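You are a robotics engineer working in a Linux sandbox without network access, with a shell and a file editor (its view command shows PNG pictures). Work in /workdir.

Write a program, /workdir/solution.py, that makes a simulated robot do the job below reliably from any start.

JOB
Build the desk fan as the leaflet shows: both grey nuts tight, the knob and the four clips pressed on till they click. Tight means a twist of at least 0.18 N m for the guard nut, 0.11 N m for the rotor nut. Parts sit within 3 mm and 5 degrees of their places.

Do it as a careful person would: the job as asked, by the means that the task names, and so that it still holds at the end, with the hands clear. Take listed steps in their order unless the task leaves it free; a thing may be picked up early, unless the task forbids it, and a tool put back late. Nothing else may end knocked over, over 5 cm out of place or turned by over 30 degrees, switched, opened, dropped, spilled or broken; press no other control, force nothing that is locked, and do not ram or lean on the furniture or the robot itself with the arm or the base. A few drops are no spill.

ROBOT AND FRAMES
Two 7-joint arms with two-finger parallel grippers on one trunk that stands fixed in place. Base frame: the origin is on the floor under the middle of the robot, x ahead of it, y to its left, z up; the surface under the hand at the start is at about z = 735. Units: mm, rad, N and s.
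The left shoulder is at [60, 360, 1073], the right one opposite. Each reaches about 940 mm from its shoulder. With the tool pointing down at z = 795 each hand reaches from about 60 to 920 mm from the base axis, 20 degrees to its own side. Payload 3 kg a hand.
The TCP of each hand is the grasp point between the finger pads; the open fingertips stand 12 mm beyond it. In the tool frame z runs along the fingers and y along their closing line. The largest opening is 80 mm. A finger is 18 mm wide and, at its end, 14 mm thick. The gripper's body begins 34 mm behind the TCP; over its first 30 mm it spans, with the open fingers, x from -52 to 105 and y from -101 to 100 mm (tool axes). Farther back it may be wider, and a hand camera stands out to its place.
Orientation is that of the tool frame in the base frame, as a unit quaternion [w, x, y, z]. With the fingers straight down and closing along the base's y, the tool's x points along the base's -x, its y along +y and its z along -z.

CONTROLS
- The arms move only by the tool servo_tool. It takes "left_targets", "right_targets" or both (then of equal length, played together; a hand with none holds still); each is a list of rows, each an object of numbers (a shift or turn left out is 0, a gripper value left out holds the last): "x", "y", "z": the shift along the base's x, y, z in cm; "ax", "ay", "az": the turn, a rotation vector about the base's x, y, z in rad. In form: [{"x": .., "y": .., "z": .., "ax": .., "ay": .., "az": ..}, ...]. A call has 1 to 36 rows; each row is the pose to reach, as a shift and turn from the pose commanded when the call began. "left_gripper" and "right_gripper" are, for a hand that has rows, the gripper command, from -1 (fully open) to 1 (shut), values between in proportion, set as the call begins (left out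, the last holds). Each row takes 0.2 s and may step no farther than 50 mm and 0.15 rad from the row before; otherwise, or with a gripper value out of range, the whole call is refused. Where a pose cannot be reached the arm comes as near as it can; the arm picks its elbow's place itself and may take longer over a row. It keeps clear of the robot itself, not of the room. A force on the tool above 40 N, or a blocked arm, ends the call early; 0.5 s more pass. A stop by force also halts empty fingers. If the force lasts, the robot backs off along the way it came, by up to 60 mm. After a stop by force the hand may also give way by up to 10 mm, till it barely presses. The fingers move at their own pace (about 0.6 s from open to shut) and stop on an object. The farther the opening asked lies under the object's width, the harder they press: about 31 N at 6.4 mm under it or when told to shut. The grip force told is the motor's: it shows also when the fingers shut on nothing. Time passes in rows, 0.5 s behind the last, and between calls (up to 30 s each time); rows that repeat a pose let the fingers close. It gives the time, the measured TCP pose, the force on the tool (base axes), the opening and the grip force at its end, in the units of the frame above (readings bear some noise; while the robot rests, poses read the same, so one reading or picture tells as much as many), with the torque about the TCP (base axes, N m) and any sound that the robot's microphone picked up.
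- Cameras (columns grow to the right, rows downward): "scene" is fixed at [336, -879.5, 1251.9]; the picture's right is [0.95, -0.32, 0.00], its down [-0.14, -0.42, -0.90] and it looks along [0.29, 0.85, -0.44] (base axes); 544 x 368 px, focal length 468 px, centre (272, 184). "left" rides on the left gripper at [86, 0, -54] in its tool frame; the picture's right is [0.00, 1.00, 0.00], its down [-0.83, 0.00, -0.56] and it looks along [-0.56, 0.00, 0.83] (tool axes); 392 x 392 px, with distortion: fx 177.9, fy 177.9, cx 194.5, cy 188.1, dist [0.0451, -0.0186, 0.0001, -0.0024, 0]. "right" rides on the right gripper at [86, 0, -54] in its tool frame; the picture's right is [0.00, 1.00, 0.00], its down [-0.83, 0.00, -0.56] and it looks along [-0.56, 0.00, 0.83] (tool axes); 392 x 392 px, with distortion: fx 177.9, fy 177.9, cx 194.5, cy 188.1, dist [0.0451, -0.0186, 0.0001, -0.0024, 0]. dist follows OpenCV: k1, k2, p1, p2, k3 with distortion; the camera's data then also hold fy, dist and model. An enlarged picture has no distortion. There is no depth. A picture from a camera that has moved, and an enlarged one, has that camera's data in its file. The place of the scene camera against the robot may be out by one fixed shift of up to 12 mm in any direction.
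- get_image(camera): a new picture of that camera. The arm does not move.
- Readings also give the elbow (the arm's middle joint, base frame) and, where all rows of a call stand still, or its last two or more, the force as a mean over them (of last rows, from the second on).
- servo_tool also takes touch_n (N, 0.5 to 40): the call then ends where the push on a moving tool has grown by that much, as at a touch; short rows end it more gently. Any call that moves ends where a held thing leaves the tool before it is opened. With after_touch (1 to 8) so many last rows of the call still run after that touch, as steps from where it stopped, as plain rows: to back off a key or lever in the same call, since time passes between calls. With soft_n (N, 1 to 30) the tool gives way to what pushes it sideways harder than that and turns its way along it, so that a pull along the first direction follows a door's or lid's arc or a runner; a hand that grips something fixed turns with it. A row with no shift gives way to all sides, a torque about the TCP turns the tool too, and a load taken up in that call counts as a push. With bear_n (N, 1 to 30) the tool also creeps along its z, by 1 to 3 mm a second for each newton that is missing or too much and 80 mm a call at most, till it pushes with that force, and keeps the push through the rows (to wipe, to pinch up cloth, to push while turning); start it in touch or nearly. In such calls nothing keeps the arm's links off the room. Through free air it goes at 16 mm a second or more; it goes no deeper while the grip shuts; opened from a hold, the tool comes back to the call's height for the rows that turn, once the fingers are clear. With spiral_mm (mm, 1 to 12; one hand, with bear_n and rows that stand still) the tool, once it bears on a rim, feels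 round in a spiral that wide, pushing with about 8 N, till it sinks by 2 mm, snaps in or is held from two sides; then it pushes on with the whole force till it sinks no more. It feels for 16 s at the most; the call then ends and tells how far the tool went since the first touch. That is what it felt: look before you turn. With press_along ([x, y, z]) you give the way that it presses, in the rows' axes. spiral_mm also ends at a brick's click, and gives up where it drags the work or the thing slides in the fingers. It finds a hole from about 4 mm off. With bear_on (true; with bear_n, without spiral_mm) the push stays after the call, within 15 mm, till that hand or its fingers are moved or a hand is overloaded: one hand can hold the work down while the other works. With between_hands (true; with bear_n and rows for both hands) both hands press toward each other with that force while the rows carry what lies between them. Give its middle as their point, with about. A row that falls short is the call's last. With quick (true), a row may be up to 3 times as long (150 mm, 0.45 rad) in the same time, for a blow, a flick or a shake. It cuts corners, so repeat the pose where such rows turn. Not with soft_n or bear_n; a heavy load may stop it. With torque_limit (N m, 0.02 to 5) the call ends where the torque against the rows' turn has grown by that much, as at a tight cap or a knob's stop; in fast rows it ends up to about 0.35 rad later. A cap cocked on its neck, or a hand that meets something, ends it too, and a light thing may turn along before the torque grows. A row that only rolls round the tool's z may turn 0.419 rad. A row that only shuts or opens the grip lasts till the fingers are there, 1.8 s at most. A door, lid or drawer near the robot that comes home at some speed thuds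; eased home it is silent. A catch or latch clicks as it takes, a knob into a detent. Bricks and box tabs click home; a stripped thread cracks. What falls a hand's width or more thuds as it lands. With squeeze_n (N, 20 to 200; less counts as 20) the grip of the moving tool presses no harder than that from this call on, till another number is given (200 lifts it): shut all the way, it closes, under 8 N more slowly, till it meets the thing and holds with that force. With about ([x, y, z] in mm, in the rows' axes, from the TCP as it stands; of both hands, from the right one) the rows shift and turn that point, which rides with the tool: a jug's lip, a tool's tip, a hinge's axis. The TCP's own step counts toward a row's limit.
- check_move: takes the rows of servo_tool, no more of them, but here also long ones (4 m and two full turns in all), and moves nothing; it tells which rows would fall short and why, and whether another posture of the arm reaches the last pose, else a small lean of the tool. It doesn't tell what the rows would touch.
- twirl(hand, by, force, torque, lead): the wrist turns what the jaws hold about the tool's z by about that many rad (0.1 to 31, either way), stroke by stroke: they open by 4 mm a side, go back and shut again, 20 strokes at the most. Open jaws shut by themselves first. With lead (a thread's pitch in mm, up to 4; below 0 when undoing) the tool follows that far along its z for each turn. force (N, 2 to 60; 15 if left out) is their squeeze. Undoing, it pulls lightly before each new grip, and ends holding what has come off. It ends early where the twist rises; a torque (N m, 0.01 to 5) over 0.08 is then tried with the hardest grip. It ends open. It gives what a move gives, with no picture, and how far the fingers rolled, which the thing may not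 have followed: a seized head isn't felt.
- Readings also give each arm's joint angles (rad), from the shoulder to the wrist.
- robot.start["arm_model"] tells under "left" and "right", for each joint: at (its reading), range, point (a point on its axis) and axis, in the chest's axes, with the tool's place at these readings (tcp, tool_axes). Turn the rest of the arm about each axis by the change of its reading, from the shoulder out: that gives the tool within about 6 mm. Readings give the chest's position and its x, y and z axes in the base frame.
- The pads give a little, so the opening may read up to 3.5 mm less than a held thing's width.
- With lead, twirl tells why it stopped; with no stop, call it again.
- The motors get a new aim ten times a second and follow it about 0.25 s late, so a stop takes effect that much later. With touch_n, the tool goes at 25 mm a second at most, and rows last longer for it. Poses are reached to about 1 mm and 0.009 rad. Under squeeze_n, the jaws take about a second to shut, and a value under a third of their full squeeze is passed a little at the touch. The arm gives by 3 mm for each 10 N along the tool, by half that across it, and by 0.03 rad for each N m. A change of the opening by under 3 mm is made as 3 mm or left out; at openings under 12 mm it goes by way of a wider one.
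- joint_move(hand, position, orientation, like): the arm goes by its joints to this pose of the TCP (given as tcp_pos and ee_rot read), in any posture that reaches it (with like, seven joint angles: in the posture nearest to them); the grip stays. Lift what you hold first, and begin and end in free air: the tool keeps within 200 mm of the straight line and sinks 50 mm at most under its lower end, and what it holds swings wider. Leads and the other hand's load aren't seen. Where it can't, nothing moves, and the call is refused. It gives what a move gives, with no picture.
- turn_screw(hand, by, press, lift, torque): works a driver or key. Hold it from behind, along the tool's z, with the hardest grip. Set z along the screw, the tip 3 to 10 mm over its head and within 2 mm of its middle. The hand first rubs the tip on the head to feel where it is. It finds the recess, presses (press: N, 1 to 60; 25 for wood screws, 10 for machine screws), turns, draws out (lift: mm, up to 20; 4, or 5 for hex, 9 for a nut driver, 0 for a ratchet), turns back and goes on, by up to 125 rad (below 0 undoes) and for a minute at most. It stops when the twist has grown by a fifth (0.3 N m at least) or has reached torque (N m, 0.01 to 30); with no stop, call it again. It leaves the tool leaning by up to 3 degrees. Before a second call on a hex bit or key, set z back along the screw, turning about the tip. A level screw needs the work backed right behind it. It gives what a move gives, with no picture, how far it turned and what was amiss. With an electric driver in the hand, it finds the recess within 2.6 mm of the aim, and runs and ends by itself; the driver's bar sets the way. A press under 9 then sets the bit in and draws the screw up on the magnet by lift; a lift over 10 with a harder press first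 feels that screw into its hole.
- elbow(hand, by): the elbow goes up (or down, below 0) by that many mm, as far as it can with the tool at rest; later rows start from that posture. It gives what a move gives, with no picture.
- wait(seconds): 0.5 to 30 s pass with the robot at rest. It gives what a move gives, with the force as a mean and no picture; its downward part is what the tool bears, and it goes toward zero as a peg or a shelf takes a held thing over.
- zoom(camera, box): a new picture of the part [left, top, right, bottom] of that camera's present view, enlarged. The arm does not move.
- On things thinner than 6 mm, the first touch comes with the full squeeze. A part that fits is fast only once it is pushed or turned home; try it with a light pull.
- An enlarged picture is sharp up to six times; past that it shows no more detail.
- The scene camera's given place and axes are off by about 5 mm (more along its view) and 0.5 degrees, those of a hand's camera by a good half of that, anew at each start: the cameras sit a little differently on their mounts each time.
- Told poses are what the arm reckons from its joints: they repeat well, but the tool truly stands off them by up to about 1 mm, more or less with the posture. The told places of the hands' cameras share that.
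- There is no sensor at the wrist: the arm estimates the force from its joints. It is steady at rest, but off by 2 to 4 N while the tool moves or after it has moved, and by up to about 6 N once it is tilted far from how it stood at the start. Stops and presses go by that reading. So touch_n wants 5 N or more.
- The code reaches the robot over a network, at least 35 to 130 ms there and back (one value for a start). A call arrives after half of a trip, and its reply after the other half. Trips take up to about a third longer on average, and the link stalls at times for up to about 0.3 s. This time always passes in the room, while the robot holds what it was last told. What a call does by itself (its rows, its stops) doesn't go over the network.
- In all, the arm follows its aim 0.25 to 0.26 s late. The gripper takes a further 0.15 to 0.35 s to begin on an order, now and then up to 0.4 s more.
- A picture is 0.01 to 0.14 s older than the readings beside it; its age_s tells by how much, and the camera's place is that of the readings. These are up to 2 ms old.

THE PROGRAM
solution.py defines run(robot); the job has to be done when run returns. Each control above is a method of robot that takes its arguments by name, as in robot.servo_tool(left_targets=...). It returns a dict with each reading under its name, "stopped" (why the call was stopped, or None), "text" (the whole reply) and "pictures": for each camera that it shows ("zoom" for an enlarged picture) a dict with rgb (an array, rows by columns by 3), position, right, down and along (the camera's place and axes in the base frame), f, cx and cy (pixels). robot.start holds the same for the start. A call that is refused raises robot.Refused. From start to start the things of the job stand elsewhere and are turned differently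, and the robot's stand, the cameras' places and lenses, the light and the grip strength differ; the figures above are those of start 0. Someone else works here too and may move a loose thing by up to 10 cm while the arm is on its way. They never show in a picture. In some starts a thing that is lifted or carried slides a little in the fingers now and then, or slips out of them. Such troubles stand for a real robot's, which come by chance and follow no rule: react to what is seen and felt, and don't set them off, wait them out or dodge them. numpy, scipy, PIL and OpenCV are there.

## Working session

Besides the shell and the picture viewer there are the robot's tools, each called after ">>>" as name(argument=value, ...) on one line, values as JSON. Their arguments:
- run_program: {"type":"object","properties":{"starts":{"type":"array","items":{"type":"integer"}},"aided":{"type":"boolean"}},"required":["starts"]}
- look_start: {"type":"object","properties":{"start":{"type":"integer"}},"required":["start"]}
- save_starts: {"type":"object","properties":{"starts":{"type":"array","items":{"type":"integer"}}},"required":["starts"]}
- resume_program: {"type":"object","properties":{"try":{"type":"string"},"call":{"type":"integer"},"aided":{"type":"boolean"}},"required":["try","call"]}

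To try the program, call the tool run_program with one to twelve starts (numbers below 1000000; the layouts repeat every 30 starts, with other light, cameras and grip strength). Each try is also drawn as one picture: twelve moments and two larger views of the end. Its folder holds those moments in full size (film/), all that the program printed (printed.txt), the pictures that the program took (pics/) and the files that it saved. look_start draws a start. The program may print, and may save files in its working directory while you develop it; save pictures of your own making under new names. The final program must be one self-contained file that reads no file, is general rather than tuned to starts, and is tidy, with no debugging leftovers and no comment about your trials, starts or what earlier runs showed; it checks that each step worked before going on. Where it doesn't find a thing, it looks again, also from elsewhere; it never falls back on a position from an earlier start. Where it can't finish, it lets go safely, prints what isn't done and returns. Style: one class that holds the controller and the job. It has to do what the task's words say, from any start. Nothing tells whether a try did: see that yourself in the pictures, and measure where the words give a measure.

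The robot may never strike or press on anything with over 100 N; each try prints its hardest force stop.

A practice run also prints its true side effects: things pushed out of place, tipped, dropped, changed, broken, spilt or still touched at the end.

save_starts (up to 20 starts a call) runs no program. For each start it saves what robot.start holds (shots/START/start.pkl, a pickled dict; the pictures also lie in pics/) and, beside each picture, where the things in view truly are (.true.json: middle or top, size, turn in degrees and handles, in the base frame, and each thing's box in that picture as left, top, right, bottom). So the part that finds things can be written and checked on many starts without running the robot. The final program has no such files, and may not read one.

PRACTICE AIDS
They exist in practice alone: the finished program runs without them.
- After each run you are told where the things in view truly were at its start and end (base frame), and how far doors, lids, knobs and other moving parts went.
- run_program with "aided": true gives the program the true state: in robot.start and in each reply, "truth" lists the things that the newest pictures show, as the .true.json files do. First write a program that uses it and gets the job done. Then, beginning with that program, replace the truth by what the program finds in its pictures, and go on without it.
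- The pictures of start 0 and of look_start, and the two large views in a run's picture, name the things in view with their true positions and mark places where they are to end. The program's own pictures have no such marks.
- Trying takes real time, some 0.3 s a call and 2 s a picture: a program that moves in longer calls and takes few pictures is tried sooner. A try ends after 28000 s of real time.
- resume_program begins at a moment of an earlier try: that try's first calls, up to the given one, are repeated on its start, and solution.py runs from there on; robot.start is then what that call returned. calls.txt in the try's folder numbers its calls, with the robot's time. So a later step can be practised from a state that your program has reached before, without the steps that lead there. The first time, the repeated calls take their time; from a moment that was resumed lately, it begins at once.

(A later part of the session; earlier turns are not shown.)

View /workdir/v/a.png

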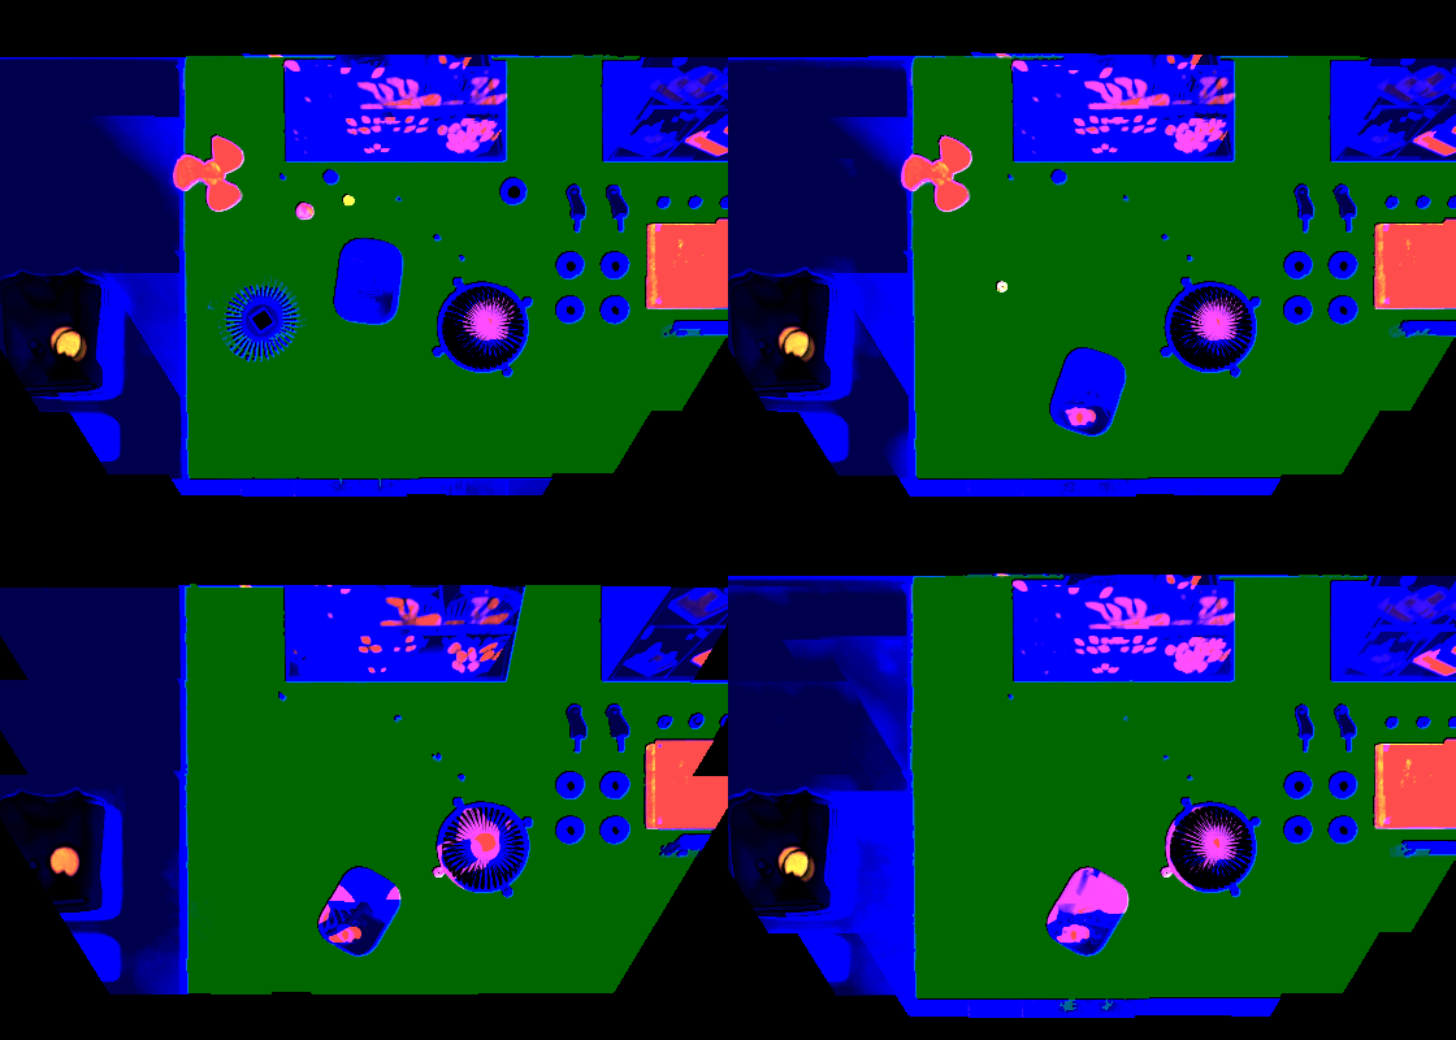

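```bash
cd /workdir && wc -l src/*.py && cat mk.sh && cat src/core.py src/models.py
```

```text
  237 src/core.py
  129 src/ctl.py
  724 src/job.py
  145 src/models.py
  150 src/plan.py
  113 src/survey.py
 1498 total
#!/bin/sh
cd /workdir; python build.py src/core.py src/models.py src/survey.py src/plan.py src/job.py "$@"
import collections
import functools
import itertools
import math
from types import SimpleNamespace

import cv2
import numpy as np
from scipy.spatial.transform import Rotation

TABLE = 735.0
UP = np.array([0.0, 0.0, 1.0])
DOWN = np.diag([-1.0, 1.0, -1.0])
MOUNT_AT = np.array([86.0, 0.0, -54.0])
MOUNT_AXES = Rotation.from_euler("zy", [90.0, -34.22], degrees=True).as_matrix()

# Kinds of edge: weights on the change of log colour from the inside outwards.
ANY, LIGHT, DARK, ORANGE, ON_MAT = range(5)
EDGE_WEIGHTS = np.array([[0, 0, 0], [-.5, -.1, -.4], [.33, .33, .33], [-.7, .3, .4], [-1.5, 2, -.5]])


def turn(vector):
    return Rotation.from_rotvec(vector).as_matrix()


def turn_of(matrix):
    return Rotation.from_matrix(matrix).as_rotvec()


def spin(angle):
    return turn([0.0, 0.0, angle])


def heading(angle):
    return np.array([math.cos(angle), math.sin(angle), 0.0])


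def wrapped(angle):
    return (angle + math.pi) % (2 * math.pi) - math.pi


def pose(at, axes=None):
    return SimpleNamespace(at=np.array(at, float), axes=np.eye(3) if axes is None else axes)


def place(frame, points):
    """Points of a frame, in that frame's parent."""
    return frame.at + np.asarray(points, float) @ frame.axes.T


def within(frame, points):
    """Points of a frame's parent, in that frame."""
    return (np.asarray(points, float) - frame.at) @ frame.axes


def chain(outer, inner):
    return pose(place(outer, inner.at), outer.axes @ inner.axes)


def inverse(frame):
    return pose(-frame.at @ frame.axes, frame.axes.T)


def yaw_of(frame):
    return math.atan2(frame.axes[1, 0], frame.axes[0, 0])


def tilt_of(frame):
    return math.acos(np.clip(frame.axes[2, 2], -1, 1))


def make_view(picture, camera):
    """A picture with its camera's pose, and its smoothed log colours."""
    smooth = cv2.GaussianBlur(picture["rgb"].astype(np.float32), (0, 0), 0.9)
    return SimpleNamespace(at=camera.at, axes=camera.axes, f=picture["f"], rgb=picture["rgb"],
                           centre=np.array([picture["cx"], picture["cy"]]) - 0.5,
                           log=np.log(smooth + 12.0))


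def project(view, points):
    local = within(view, points)
    return view.centre + view.f * local[..., :2] / np.maximum(local[..., 2:], 1.0)


def sample(image, pixels):
    grid = pixels.reshape(pixels.shape[0], -1, 2).astype(np.float32)
    values = cv2.remap(image, grid, None, cv2.INTER_LINEAR, borderMode=cv2.BORDER_REPLICATE)
    return values.reshape(pixels.shape[:-1] + image.shape[2:])


def in_sight(view, pixels, margin=3):
    rows, columns = view.rgb.shape[:2]
    return np.all((pixels > margin) & (pixels < np.array([columns, rows]) - 1 - margin), -1)


# An edge is an array of rows: point (3), tangent (3), kind.  Seen from the camera,
# the thing lies to the left of the tangent.
def line(start, end, kind, count=12):
    start, end = np.array(start, float), np.array(end, float)
    points = start + np.linspace(0, 1, count)[:, None] * (end - start)
    tangent = (end - start) / np.linalg.norm(end - start)
    return np.column_stack([points, np.tile(tangent, (count, 1)), np.full(count, kind)])


def ring(radius, z, kind, count=48, centre=(0.0, 0.0), hole=False):
    a = np.linspace(0, 2 * math.pi, count, endpoint=False)
    way = -1.0 if hole else 1.0
    return np.column_stack([centre[0] + radius * np.cos(a), centre[1] + radius * np.sin(a),
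                            np.full(count, z), -way * np.sin(a), way * np.cos(a),
                            np.zeros(count), np.full(count, kind)])


def solid(profile, centre=(0.0, 0.0)):
    """Surface points of a round body, from its (radius, z) profile."""
    return np.vstack([ring(radius, z, ANY, 72, centre)[:, :3] for radius, z in profile])


def silhouette(view, frame, points, kind, count=64):
    """The outline of the convex body that these points of the frame span."""
    pixels = project(view, place(frame, points))
    order = cv2.convexHull(pixels.astype(np.float32), clockwise=True, returnPoints=False)[:, 0]
    order = np.append(order, order[0])
    run = np.append(0, np.cumsum(np.linalg.norm(np.diff(pixels[order], axis=0), axis=1)))
    stops = (np.arange(count) + 0.5) * run[-1] / count

    def along(where):
        return np.column_stack([np.interp(where % run[-1], run, points[order, k]) for k in range(3)])

    tangents = along(stops + run[-1] / 300) - along(stops - run[-1] / 300)
    tangents /= np.linalg.norm(tangents, axis=1, keepdims=True) + 1e-9
    return np.column_stack([along(stops), tangents, np.full(count, kind)])


def edge_pixels(view, frame, edge):
    """Where an edge's points show, and its outward normals there."""
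    pixels = project(view, place(frame, edge[:, :3]))
    step = project(view, place(frame, edge[:, :3] + 0.05 * edge[:, 3:6])) - pixels
    step /= np.linalg.norm(step, axis=1, keepdims=True) + 1e-9
    return pixels, np.column_stack([-step[:, 1], step[:, 0]])


def edge_strength(view, pixels, normals, kinds, reach):
    """The strength of each point's kind of edge, pixel by pixel along its normal."""
    across = np.arange(-reach - 2, reach + 3)[None, :, None, None] * normals[:, None, None]
    sideways = np.arange(-2, 3)[None, None, :, None] * (normals[:, ::-1] * [1, -1])[:, None, None]
    colours = sample(view.log, pixels[:, None, None] + across + sideways).mean(2)
    change = colours[:, 2:] - colours[:, :-2]
    signed = np.einsum("nsc,nc->ns", change, EDGE_WEIGHTS[kinds])
    return np.where((kinds == ANY)[:, None], np.linalg.norm(change, axis=2) / 1.7, signed)


def find_edges(view, pixels, normals, kinds, reach):
    """How far along its normal each point's edge lies, and whether there is one."""
    strength = edge_strength(view, pixels, normals, kinds, reach)
    middle, before, after = strength[:, 1:-1], strength[:, :-2], strength[:, 2:]
    offsets = np.arange(-reach, reach + 1)
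    peaks = np.where((middle >= before) & (middle > after), np.minimum(middle, 0.25 + 0.2 * middle), 0)
    best = np.argmax(peaks * (1 - 0.5 * (offsets / reach) ** 2), axis=1)
    rows = np.arange(len(best))
    a, b, c = before[rows, best], middle[rows, best], after[rows, best]
    found = peaks[rows, best] > 0.025
    return offsets[best] + np.where(found, 0.5 * (a - c) / np.minimum(a - 2 * b + c, -1e-6), 0), found


def nudged(frame, step):
    return pose(frame.at + step[:3], turn(step[3:]) @ frame.axes)


def fit_pose(views, outline, guess, freedom, reaches=(4.0, 2.5, 1.5, 1.0, 0.7, 0.7)):
    """Lay a model's edges on those of the pictures.

    outline(view, frame) gives the edges that the view should show, freedom how far the
    three shifts and three turns may stray from the guess, and reaches how far (mm) each
    round searches.  The result also holds its support: the share of the edges found.
    """
    freedom = np.array(freedom, float) + 1e-5
    total = np.zeros(6)
    frame, support = guess, 0.0
    for reach_mm in reaches:
        slopes, misses, scales, hits = [], [], [], []
        for view in views:
            edge = outline(view, frame)
            pixels, normals = edge_pixels(view, frame, edge)
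            seen = in_sight(view, pixels)
            if seen.sum() < 4:
                continue
            edge, pixels, normals = edge[seen], pixels[seen], normals[seen]
            per_mm = view.f / np.median(within(view, place(frame, edge[:, :3]))[:, 2])
            reach = max(3, int(round(reach_mm * per_mm)))
            miss, found = find_edges(view, pixels, normals, edge[:, 6].astype(int), reach)
            moved = [project(view, place(nudged(frame, 1e-3 * unit), edge[:, :3])) for unit in np.eye(6)]
            slopes.append(np.column_stack([np.sum((m - pixels) * normals, 1) * 1e3 for m in moved])[found])
            misses.append(miss[found])
            scales.append(np.tile([max(1.0, reach / 4), max(1.5, 0.4 * per_mm)], (found.sum(), 1)))
            hits.append(len(found))
        if not hits or sum(map(len, misses)) < 8:
            support = 0.0
            break
        slope, miss, scale = np.vstack(slopes), np.concatenate(misses), np.vstack(scales)
        step = np.zeros(6)
        for widen in (4.0, 2.0, 1.4, 1.0, 1.0, 1.0):
            weight = 0.15 / (1 + ((miss - slope @ step) / (widen * scale[:, 0])) ** 2) ** 2
            step = np.linalg.solve(slope.T @ (slope * weight[:, None]) + np.diag(freedom ** -2),
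                                   slope.T @ (weight * miss) - total * freedom ** -2)
        total += step
        frame = nudged(guess, total)
        support = np.sum(np.abs(miss - slope @ step) < scale[:, 1]) / sum(hits)
    return SimpleNamespace(at=frame.at, axes=frame.axes, support=float(support))


def shift_scores(view, frame, edge, shifts, slack):
    """How well an edge lies on the picture under each of these shifts, give or take slack mm."""
    points = place(frame, edge[:, :3])
    normals = edge_pixels(view, frame, edge)[1]
    gap = max(1.5, slack * view.f / np.median(within(view, points)[:, 2]))
    smooth = cv2.GaussianBlur(view.log, (0, 0), gap / 2)
    pixels = project(view, points[None] + shifts[:, None])
    change = sample(smooth, pixels + gap * normals) - sample(smooth, pixels - gap * normals)
    kinds = edge[:, 6].astype(int)
    strength = np.where(kinds == ANY, np.linalg.norm(change, axis=2) / 1.7,
                        np.einsum("snc,nc->sn", change, EDGE_WEIGHTS[kinds]))
    return np.mean(np.tanh(strength / 0.3) * in_sight(view, pixels), axis=1)


def lattice(extents, step):
    """Shifts that fill a box of these half sizes."""
    ranges = [step * np.arange(-int(extent / step), int(extent / step) + 1) for extent in extents]
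    return np.stack(np.meshgrid(*ranges, indexing="ij"), -1).reshape(-1, 3)


def search_pose(views, outline, guess, shifts, slack, yaws=(0.0,)):
    """The guess, moved by the shift and the yaw under which its edges fit best."""
    frames = [pose(guess.at, spin(yaw) @ guess.axes) for yaw in yaws]
    scores = np.array([sum(shift_scores(view, frame, outline(view, frame), shifts, slack) for view in views)
                       for frame in frames])
    turn_index, shift_index = np.unravel_index(np.argmax(scores), scores.shape)
    return pose(guess.at + shifts[shift_index], frames[turn_index].axes)
# Outlines of a finger, as the hand's camera sees it with the jaws shut.
FINGER_EDGES = np.array([
    [[7.52, 8.3, 10.79, 7.43, 2.5, 10.7], [8.91, 9.4, -4.53, 8.82, 9.45, 7.85],
     [-6.75, 8.04, -5.85, 7.46, 8.03, -5.87], [-8.55, 2.0, -5.42, -8.64, 7.0, -5.5],
     [9.25, 14.15, -4.55, 8.75, 14.35, 7.47], [9.82, 22.34, -17.13, 8.99, 16.11, -6.56]],
    [[7.42, -2.5, 10.64, 7.49, -8.3, 10.75], [8.74, -9.4, 7.85, 8.78, -9.43, -4.54],
     [7.46, -7.96, -5.85, -6.75, -7.93, -5.85], [-8.66, -7.0, -5.5, -8.57, -2.0, -5.41],
     [8.43, -14.44, 7.45, 8.65, -14.44, -4.58], [8.82, -16.17, -6.51, 9.84, -22.24, -17.19]]])

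# Round bodies: radius, radius of the top face, bottom, top, radius of the bore.
ROUND = {
    "knob": (14.0, 13.5, 0.0, 16.0, None),
    "guard nut": (24.7, 24.4, 0.0, 11.0, 14.3),
    "spacer": (9.0, 8.6, 0.0, 9.0, 4.6),
    "rotor": (20.0, 18.8, 0.0, 22.0, 4.6),
    "rotor nut": (14.0, 12.8, 0.0, 16.6, None),
    "dome": (23.0, 21.0, 35.0, 47.0, None),
    "clip": (8.0, 7.4, 0.0, 18.0, None),
}
PIN = np.array([78.0, 0.0, 31.0])
PEGS = np.array([99.0 * heading(math.pi / 4 + k * math.pi / 2) for k in range(4)])


def finger_edge(side, width):
    shift = np.array([0.0, side * width / 2, 0.0])
    kinds = (DARK, DARK, DARK, DARK, ANY, ANY)
    return np.vstack([line(ends[:3] + shift, ends[3:] + shift, kind, 14)
                      for ends, kind in zip(FINGER_EDGES[(1 - side) // 2], kinds)])


def turned(edge, angle):
    axes = spin(angle)
    return np.column_stack([edge[:, :3] @ axes.T, edge[:, 3:6] @ axes.T, edge[:, 6]])


def square(half, z, kind, hole=False):
    way = -1.0 if hole else 1.0
    side = line([half, way * (2 - half), z], [half, way * (half - 2), z], kind, 10)
    return np.vstack([turned(side, k * math.pi / 2) for k in range(4)])


def post(view, frame, profile, centre, kind, count=32):
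    """The outline of a round post, without its foot."""
    edge = silhouette(view, frame, solid(profile, centre), kind, count)
    return edge[edge[:, 2] > profile[0][1] + 0.1]


def round_outline(name, kind):
    radius, face, bottom, top, bore = ROUND[name]
    profile = [(radius, bottom), (radius, top - 0.8 * (radius - face)), (face, top)]
    rings = [ring(face, top, ANY, 32)] + ([ring(bore, top, ANY, 32)] if bore else [])

    def outline(view, frame):
        if name in ("rotor", "dome"):
            return np.vstack([post(view, frame, profile, (0, 0), kind, 64)] + rings)
        return np.vstack([silhouette(view, frame, solid(profile), kind)] + rings)
    return outline


def base_points():
    corners = [(65, 20), (-15, 20), (-15, -20), (65, -20)]
    return np.array([np.array([x, y, z]) + (40 - inset) * heading(a + k * math.pi / 2)
                     for inset, z in ((0, 2), (0, 14), (1.2, 16.8), (4, 18))
                     for k, (x, y) in enumerate(corners) for a in np.linspace(0, math.pi / 2, 5)])


def base_outline(view, frame):
    return silhouette(view, frame, base_points(), ON_MAT, 120)


def pin_outline(view, frame):
    return np.vstack([post(view, frame, [(3, 20), (3, 27.5), (2.2, 31)], PIN[:2], ANY),
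                      ring(2.2, 31, ANY, 16, PIN[:2])])


def shaft_outline(view, frame):
    return np.vstack([post(view, frame, [(4, 174), (4, 180.3), (3, 182)], (0, 0), ANY),
                      ring(3, 182, ANY, 24)])


def head_outline(view, frame):
    head = post(view, frame, [(33, 112), (33, 122), (32.1, 124.1), (30, 125)], (0, 0), LIGHT, 64)
    return np.vstack([shaft_outline(view, frame), head, square(16, 128, ANY), ring(12.8, 141, ANY)])


def stand_outline(view, frame):
    return np.vstack([base_outline(view, frame), head_outline(view, frame)])


def plate_outline(view, frame):
    return np.vstack([ring(35, 4, LIGHT), square(16.6, 4, ANY, hole=True)])


def peg_outline(view, frame):
    """A peg from straight above; the frame lies where its clip will sit."""
    return silhouette(view, frame, solid([(2.6, 0), (2.6, 8), (1.8, 11)]), LIGHT, 32)


def peg_in_eyelet_outline(view, frame):
    return np.vstack([peg_outline(view, frame), ring(4.5, -1, LIGHT, 32, hole=True), ring(8.65, -1, ANY, 32)])


def tab_outline(view, frame):
    block = np.array([[x, y, z] for x in (80, 107) for y in (-8, 8) for z in (30, 34)], float)
    edges = [silhouette(view, frame, block @ spin(math.pi / 4 + k * math.pi / 2).T, LIGHT, 32) for k in range(4)]
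    edge = np.vstack(edges)
    return edge[np.hypot(edge[:, 0], edge[:, 1]) > 89]


def rim_outline(view, frame):
    return np.vstack([silhouette(view, frame, solid([(86, 24), (86, 34)]), LIGHT, 96), tab_outline(view, frame)])


def bowl_outline(view, frame):
    return np.vstack([rim_outline(view, frame), plate_outline(view, frame)])


def eyelet_outline(view, frame):
    edges = []
    for centre in PEGS[:, :2]:
        outer = silhouette(view, frame, solid([(8.65, 0), (8.65, 4)], centre), LIGHT, 28)
        edges += [outer[np.hypot(outer[:, 0], outer[:, 1]) > 97], ring(3.8, 4, ANY, 14, centre, hole=True)]
    return np.vstack(edges)


def dome_outline(view, frame):
    return np.vstack([round_outline("dome", ORANGE)(view, frame), eyelet_outline(view, frame)])


def outline_of(name, on_mat=False):
    if name in ("stand", "bowl", "dome"):
        return {"stand": stand_outline, "bowl": bowl_outline, "dome": dome_outline}[name]
    return round_outline(name, ON_MAT if on_mat and name not in ("rotor", "spacer") else ANY)


def sights_of(name):
    """What to look at to measure a thing: points of it, and how wide a view of each."""
    if name == "stand":
        return [((25, 0, 10), 110), ((0, 0, 135), 40), ((0, 0, 178), 14)]
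    if name == "bowl":
        return [((0, 0, 20), 120), ((0, 0, 0), 45)]
    if name == "dome":
        return [((0, 0, 40), 38)] + [(peg + 2 * UP, 24) for peg in PEGS]
    radius, _, _, top, _ = ROUND[name]
    return [((0, 0, top / 2), radius + 16)]
```

```bash
cd /workdir && cat src/survey.py src/plan.py
```

```text
# The table is mapped on a grid of cells; CELLS holds their x and y.
CELL = 2.5
CELLS = np.stack(np.meshgrid(np.arange(150, 1150, CELL), np.arange(-700, 700, CELL), indexing="ij"), -1)
SOLID, ORANGE_TINT, BRASS_TINT, GREY_TINT, BARE = range(5)
HUE_WEIGHTS = np.array([[-.7, 1, -.3], [1, 0, -1], [1, -1, 0], [.33, .33, .33]], np.float32)


def ramp(values, low, high):
    return np.clip((values - low) / (high - low), 0, 1)


def mat_hue(views):
    """The usual greenness, warmth, redness and brightness of the mat in these views."""
    hues = np.vstack([view.log[::4, ::4].reshape(-1, 3) for view in views]) @ HUE_WEIGHTS.T
    return np.median(hues[hues[:, 0] > 0.55 * np.percentile(hues[:, 0], 85)], axis=0)


def tints(view, mat):
    """For each pixel: how far it is not mat, orange, brass and dark grey."""
    green, warm, _, bright = np.moveaxis(view.log @ HUE_WEIGHTS.T - mat.astype(np.float32), -1, 0)
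    neutral, yellow = ramp(-green, 0.04, 0.11), ramp(warm, 0.3, 0.55)
    redness = -green / np.maximum(warm, 0.3)
    brass, orange = yellow * ramp(-redness, -0.2, -0.12), yellow * ramp(-np.abs(redness - 0.3), -0.18, -0.1)
    grey = neutral * ramp(-np.abs(warm), -0.4, -0.25) * ramp(-bright, -0.65, -0.4)
    solid_share = np.maximum(neutral, ramp(np.abs(warm), 0.3, 0.55))
    return cv2.dilate(np.dstack([solid_share, orange, brass, grey]), np.ones((3, 3)))


def overhead(views, z):
    """Maps of what all views agree stands at this height over the table."""
    points = np.dstack([CELLS, np.full(CELLS.shape[:2], TABLE + z)])
    bare, colours = np.zeros(CELLS.shape[:2], np.float32), np.zeros((*CELLS.shape[:2], 4), np.float32)
    for view in views:
        pixels = project(view, points)
        tint, seen = sample(view.tints, pixels), in_sight(view, pixels, 1)
        bare = np.maximum(bare, (1 - tint[..., SOLID]) * seen)
        colours = np.maximum(colours, tint * seen[..., None])
    return np.dstack([colours * (1 - bare[..., None]), bare])


def far_edge(views):
    """For each column of cells: the x from which a leaflet or the wall rises."""
    points = np.dstack([CELLS, np.full(CELLS.shape[:2], TABLE)])
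    balance = np.zeros(CELLS.shape[:2], np.float32)
    for view in views:
        pixels = project(view, points)
        balance += (sample(view.tints, pixels)[..., SOLID] - 0.55) * in_sight(view, pixels, 1)
    covered = cv2.morphologyEx((balance >= 0).astype(np.uint8), cv2.MORPH_CLOSE, np.ones((5, 5)))
    covered = cv2.morphologyEx(covered, cv2.MORPH_OPEN, np.ones((41, 41)))
    edge = CELLS[-1, 0, 0] - CELL * np.cumprod(covered[::-1], axis=0).sum(0)
    return cv2.erode(np.where(edge > 700, edge, 1100.0), np.ones((13, 1)))[:, 0]


def mat_cells(level):
    """The cells of the mat that nothing covers."""
    bare = cv2.morphologyEx((level[..., BARE] > 0.5).astype(np.uint8), cv2.MORPH_CLOSE, np.ones((2, 2)))
    labels = cv2.connectedComponents(bare)[1]
    return labels == 1 + np.argmax(np.bincount(labels.ravel(), minlength=2)[1:])


def band(inner, outer, centre=(0.0, 0.0)):
    """Points that fill a flat ring."""
    points = lattice((outer, outer, 0), 1.0)[:, :2]
    return points[(np.hypot(*points.T) >= inner) & (np.hypot(*points.T) <= outer)] + centre


def base_band(inner, outer):
    """Points that lie this far outside the foot of the stand."""
    points = lattice((140, 140, 0), 2.0)[:, :2]
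    beyond = np.hypot(*np.maximum(np.abs(points - (25, 0)) - (40, 20), 0).T) - 40
    return points[(beyond >= inner) & (beyond <= outer)]


TABS = np.vstack([band(0, 7, peg[:2]) for peg in PEGS])
# What a thing looks like from above: terms of tint, height and points.
PATTERNS = {
    "stand": [(SOLID, 10, base_band(-12, -4)), (BARE, 10, base_band(6, 13)), (SOLID, 115, band(15, 28))],
    "fan": [(SOLID, 155, band(82, 86)), (BARE, 155, band(92, 97)), (SOLID, 115, band(15, 28)), (SOLID, 155, TABS)],
    "bowl": [(SOLID, 30, band(82, 86)), (BARE, 30, band(92, 97)), (SOLID, 6, band(25, 33)), (BARE, 6, band(0, 12)),
             (SOLID, 30, TABS)],
    "dome": [(SOLID, 6, band(82, 86)), (BARE, 6, band(92, 97)), (ORANGE_TINT, 44, band(0, 19)), (SOLID, 6, TABS)],
    "rotor": [(ORANGE_TINT, 10, band(10, 18)), (ORANGE_TINT, 10, band(35, 55)), (BARE, 10, band(72, 77))],
    "knob": [(ORANGE_TINT, 6, band(0, 12)), (BARE, 6, band(18, 22))],
    "guard nut": [(GREY_TINT, 6, band(17, 23)), (BARE, 6, band(5, 10)), (BARE, 6, band(29, 33))],
    "spacer": [(BRASS_TINT, 6, band(0, 8)), (BARE, 6, band(13, 17))],
    "rotor nut": [(GREY_TINT, 6, band(7, 13)), (GREY_TINT, 6, band(0, 7)), (BARE, 6, band(18, 22))],
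    "clip": [(GREY_TINT, 6, band(0, 7)), (BARE, 6, band(12, 15))],
}
SYMMETRY = {"stand": 2 * math.pi, "fan": math.pi / 2, "bowl": math.pi / 2, "dome": math.pi / 2}


def match(levels, name):
    """For each cell: how well the thing's pattern fits there, and at which yaw."""
    best, best_yaw = np.zeros(CELLS.shape[:2], np.float32), np.zeros(CELLS.shape[:2])
    for yaw in np.arange(0, SYMMETRY.get(name, 0.1), 0.1):
        score = 1.0
        for tint, z, points in PATTERNS[name]:
            points = points @ spin(yaw)[:2, :2].T / CELL
            half = int(np.abs(points).max()) + 1.5
            kernel = np.histogram2d(*points.T, bins=int(2 * half), range=[[-half, half]] * 2)[0] / len(points)
            share = cv2.filter2D(levels(z)[..., tint], -1, kernel, borderType=cv2.BORDER_CONSTANT)
            score = score * share ** (2 if tint == BARE and half < 15 else 1)
        best_yaw[score > best] = yaw
        best = np.maximum(best, score)
    return best, best_yaw


def cell_distances(point):
    return np.linalg.norm(CELLS - point[:2], axis=2)


def best_cell(scores):
    return np.unravel_index(np.argmax(scores), scores.shape)
# grip: the TCP's height over the part's bottom; width: what the jaws then read; leans: the leans of the
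# tool with which it can go on the fan; entry, rest, seat: the height of its bottom where it meets its
# post, where it comes to rest when lowered, and where it ends; fit: how far it must sink to be on the post.
Part = collections.namedtuple("Part", "grip width leans entry rest seat fit")
PARTS = {
    "stand": Part(160, 7, (0,), 0, 0, 0, 0),
    "knob": Part(16, 27, (.28,), 31, 21.3, 20, 5),
    "bowl": Part(38, 2, (0,), 128, 125, 125, 1),
    "guard nut": Part(18, 48, (0, -.15), 141, 135.9, 129, 2.5),
    "spacer": Part(14, 17, (0, -.15, .15, -.3), 182, 141, 141, 7),
    "rotor": Part(27, 39, (0, -.15, .15), 182, 150, 150, 7),
    "rotor nut": Part(15, 27, (0, -.15, .15, -.3, .3), 182, 178.9, 172, 1.6),
    "dome": Part(50, 45, (0,), 175, 159, 159, 12),
    "clip": Part(17, 15, (0, -.15, .15, -.3, .3), 175, 165.5, 164, 2.5),
}
GUARDS = ("bowl", "dome")
ANY_LEAN = (0, -.15, .15, -.3, .3, -.45, -.6)
YAWS = np.linspace(0, 2 * math.pi, 32, endpoint=False)

# The room that things take, as upright discs: x, y, top, radius.
BULK = {name: [(0, 0, top, radius)] for name, (radius, _, _, top, _) in ROUND.items()}
BULK["stand"] = [(5, 0, 18, 64), (45, 0, 18, 64), (78, 0, 31, 4), (0, 0, 128, 34), (0, 42, 112, 18), (0, -42, 112, 18),
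                 (0, 0, 141, 14), (0, 0, 182, 4)]
BULK["bowl"] = ([(0, 0, 9, 62)] + [(*74 * heading(a)[:2], 34, 14) for a in np.arange(24) * math.pi / 12]
                + [(*peg[:2], top, radius) for peg in PEGS for top, radius in ((34, 10), (50, 3))])
BULK["dome"] += [(0, 0, 18, 87), (0, 0, 30, 70), (0, 0, 38, 50)] + [(*peg[:2], 4, 9) for peg in PEGS]
BULK["rotor"] += [(0, 0, 14, 68)]

# The hand behind its fingers, as balls: x, y, z, radius.
HAND_BALLS = np.array([(x, y, -44, 10) for x in (-22, 0, 22) for y in np.linspace(-91, 91, 11)]
                      + [(-42, y, -57, 10) for y in np.linspace(-40, 40, 5)]
                      + [(x, y, z, 10) for x, z in ((50, -60), (75, -44), (95, -44)) for y in (-14, 0, 14)]
                      + [(0, 0, z, 58) for z in (-110, -160, -210)], float)
LAST_JOINT_MIDDLE, LAST_JOINT_SWING = -0.785, 2.45
LONGEST_STRETCH = 703.0
LEAFLET_SLOPE = 1.75


def thing(name, frame):
    return SimpleNamespace(name=name, at=frame.at, axes=frame.axes)


def radius_of(name):
    return max(math.hypot(x, y) + radius for x, y, _, radius in BULK[name])


def top_of(name):
    return max(disc[2] for disc in BULK[name])


def opening_for(name):
    return PARTS[name].width + (22 if name in GUARDS else 18)


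def discs_of(item):
    bulk = np.array(BULK[item.name], float)
    return np.column_stack([place(item, bulk[:, :3]), bulk[:, 3]])


def finger_balls(opening):
    return np.array([(x, side * (opening / 2 + y), z, 3) for x in (-6, 6) for side in (-1, 1)
                     for y, z in ((3, 9), (11, 7), (11, -5), (19, -17))], float)


def grip_pose(name, yaw, lean):
    """The tool's pose in a part's frame, when it grips that part."""
    axes = spin(yaw) @ turn([0, -lean, 0]) @ DOWN
    height = max(PARTS[name].grip, 12 * math.cos(lean) + 9 * abs(math.sin(lean)) + 1.5)
    pads = (height - 12 + top_of(name)) / 2
    return pose(pads * UP - axes[:, 2] * (height - pads) / math.cos(lean), axes)


def grips_of(name, leans):
    if name == "bowl":
        flats = [k * math.pi / 2 + way * math.pi / 16 for k in range(4) for way in (-1, 1)]
        return [pose(82.2 * heading(flat) + PARTS[name].grip * UP, spin(flat + way * math.pi / 2) @ DOWN)
                for flat in flats for way in (-1, 1)]
    yaws = {"stand": (math.pi / 2, -math.pi / 2), "dome": YAWS[4::8]}.get(name, YAWS)
    return [grip_pose(name, yaw, lean) for lean in leans for yaw in yaws]


# A stance is a tool pose as six numbers: position, lean (a level rotation vector) and yaw.
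def stance_pose(stances):
    zeros = np.zeros_like(stances[..., :1])
    lean, yaw = np.concatenate([stances[..., 3:5], zeros], -1), np.concatenate([zeros, zeros, stances[..., 5:]], -1)
    return pose(stances[..., :3], turn(lean) @ turn(yaw) @ DOWN)


def stance_of(hand, tool, last_joint=LAST_JOINT_MIDDLE):
    """The stance of a tool pose, with the yaw that puts the arm's last joint nearest to this angle."""
    down = tool.axes[:, 2]
    lean = np.cross(-UP, down)
    lean *= math.atan2(np.linalg.norm(lean), -down[2]) / (np.linalg.norm(lean) + 1e-12)
    yaw = yaw_of(pose(tool.at, turn(-lean) @ tool.axes @ DOWN))
    out = tool.at - 207 * down - hand.shoulder
    near = math.atan2(out[1], out[0]) + hand.side * last_joint
    return np.array([*tool.at, *lean[:2], near + wrapped(yaw - near)])


def upright(at, yaw):
    return np.array([*at, 0.0, 0.0, yaw])


def raised(stance, by):
    return stance + [0, 0, by, 0, 0, 0]


def overlooking(point, yaw, height, short=0.0):
    """The stance that puts the camera this high over a point, or so much short of it."""
    return upright(point + (height + MOUNT_AT[2]) * UP + (MOUNT_AT[0] - short) * heading(yaw), yaw)


def route(start, goals, pace):
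    """Stances along straight lines through the goals, a step apart."""
    steps = []
    for goal in goals:
        change = goal - start
        count = max(1, math.ceil(max(np.linalg.norm(change[:3]) / pace, np.linalg.norm(change[3:]) / 0.14)))
        steps += [start + change * (k + 1) / count for k in range(count)]
        start = goal
    return steps


def arm_state(hand, stances):
    """For each stance: where the wrist is, and how far the last joint is from its middle."""
    tools = stance_pose(stances)
    down = tools.axes[..., 2]
    flange = tools.at - 207 * down
    back = hand.shoulder - flange
    roll = hand.side * (stances[:, 5] - np.arctan2(-back[:, 1], -back[:, 0])) - LAST_JOINT_MIDDLE
    back -= down * np.sum(back * down, axis=1, keepdims=True)
    return flange + 88 * back / np.linalg.norm(back, axis=1, keepdims=True), roll


def carried(stances, balls):
    """Balls of the tool's frame, in the base frame for each stance."""
    tools = stance_pose(stances)
    centres = tools.at[:, None] + balls[:, :3] @ tools.axes.transpose(0, 2, 1)
    return np.concatenate([centres, np.broadcast_to(balls[:, 3:], (*centres.shape[:2], 1))], -1)


def least_gap(balls, discs, edge, flat=False):
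    """For each set of balls (or flat discs): its least distance from the discs and from the leaflet."""
    spread, radius = (balls[..., 3], 0.0) if flat else (0.0 * balls[..., 3], balls[..., 3])
    aside = np.linalg.norm(balls[..., None, :2] - discs[:, :2], axis=-1) - discs[:, 3] - spread[..., None]
    above = balls[..., None, 2] - discs[:, 2]
    gap = np.hypot(np.maximum(aside, 0), np.maximum(above, 0)) + np.minimum(np.maximum(aside, above), 0)
    ahead = np.interp(balls[..., 1], CELLS[0, :, 1], edge) - balls[..., 0] - spread
    leaflet = (ahead * LEAFLET_SLOPE + balls[..., 2] - TABLE) / math.hypot(1, LEAFLET_SLOPE)
    return (np.minimum(gap.min(-1), leaflet) - radius).min(-1)
```

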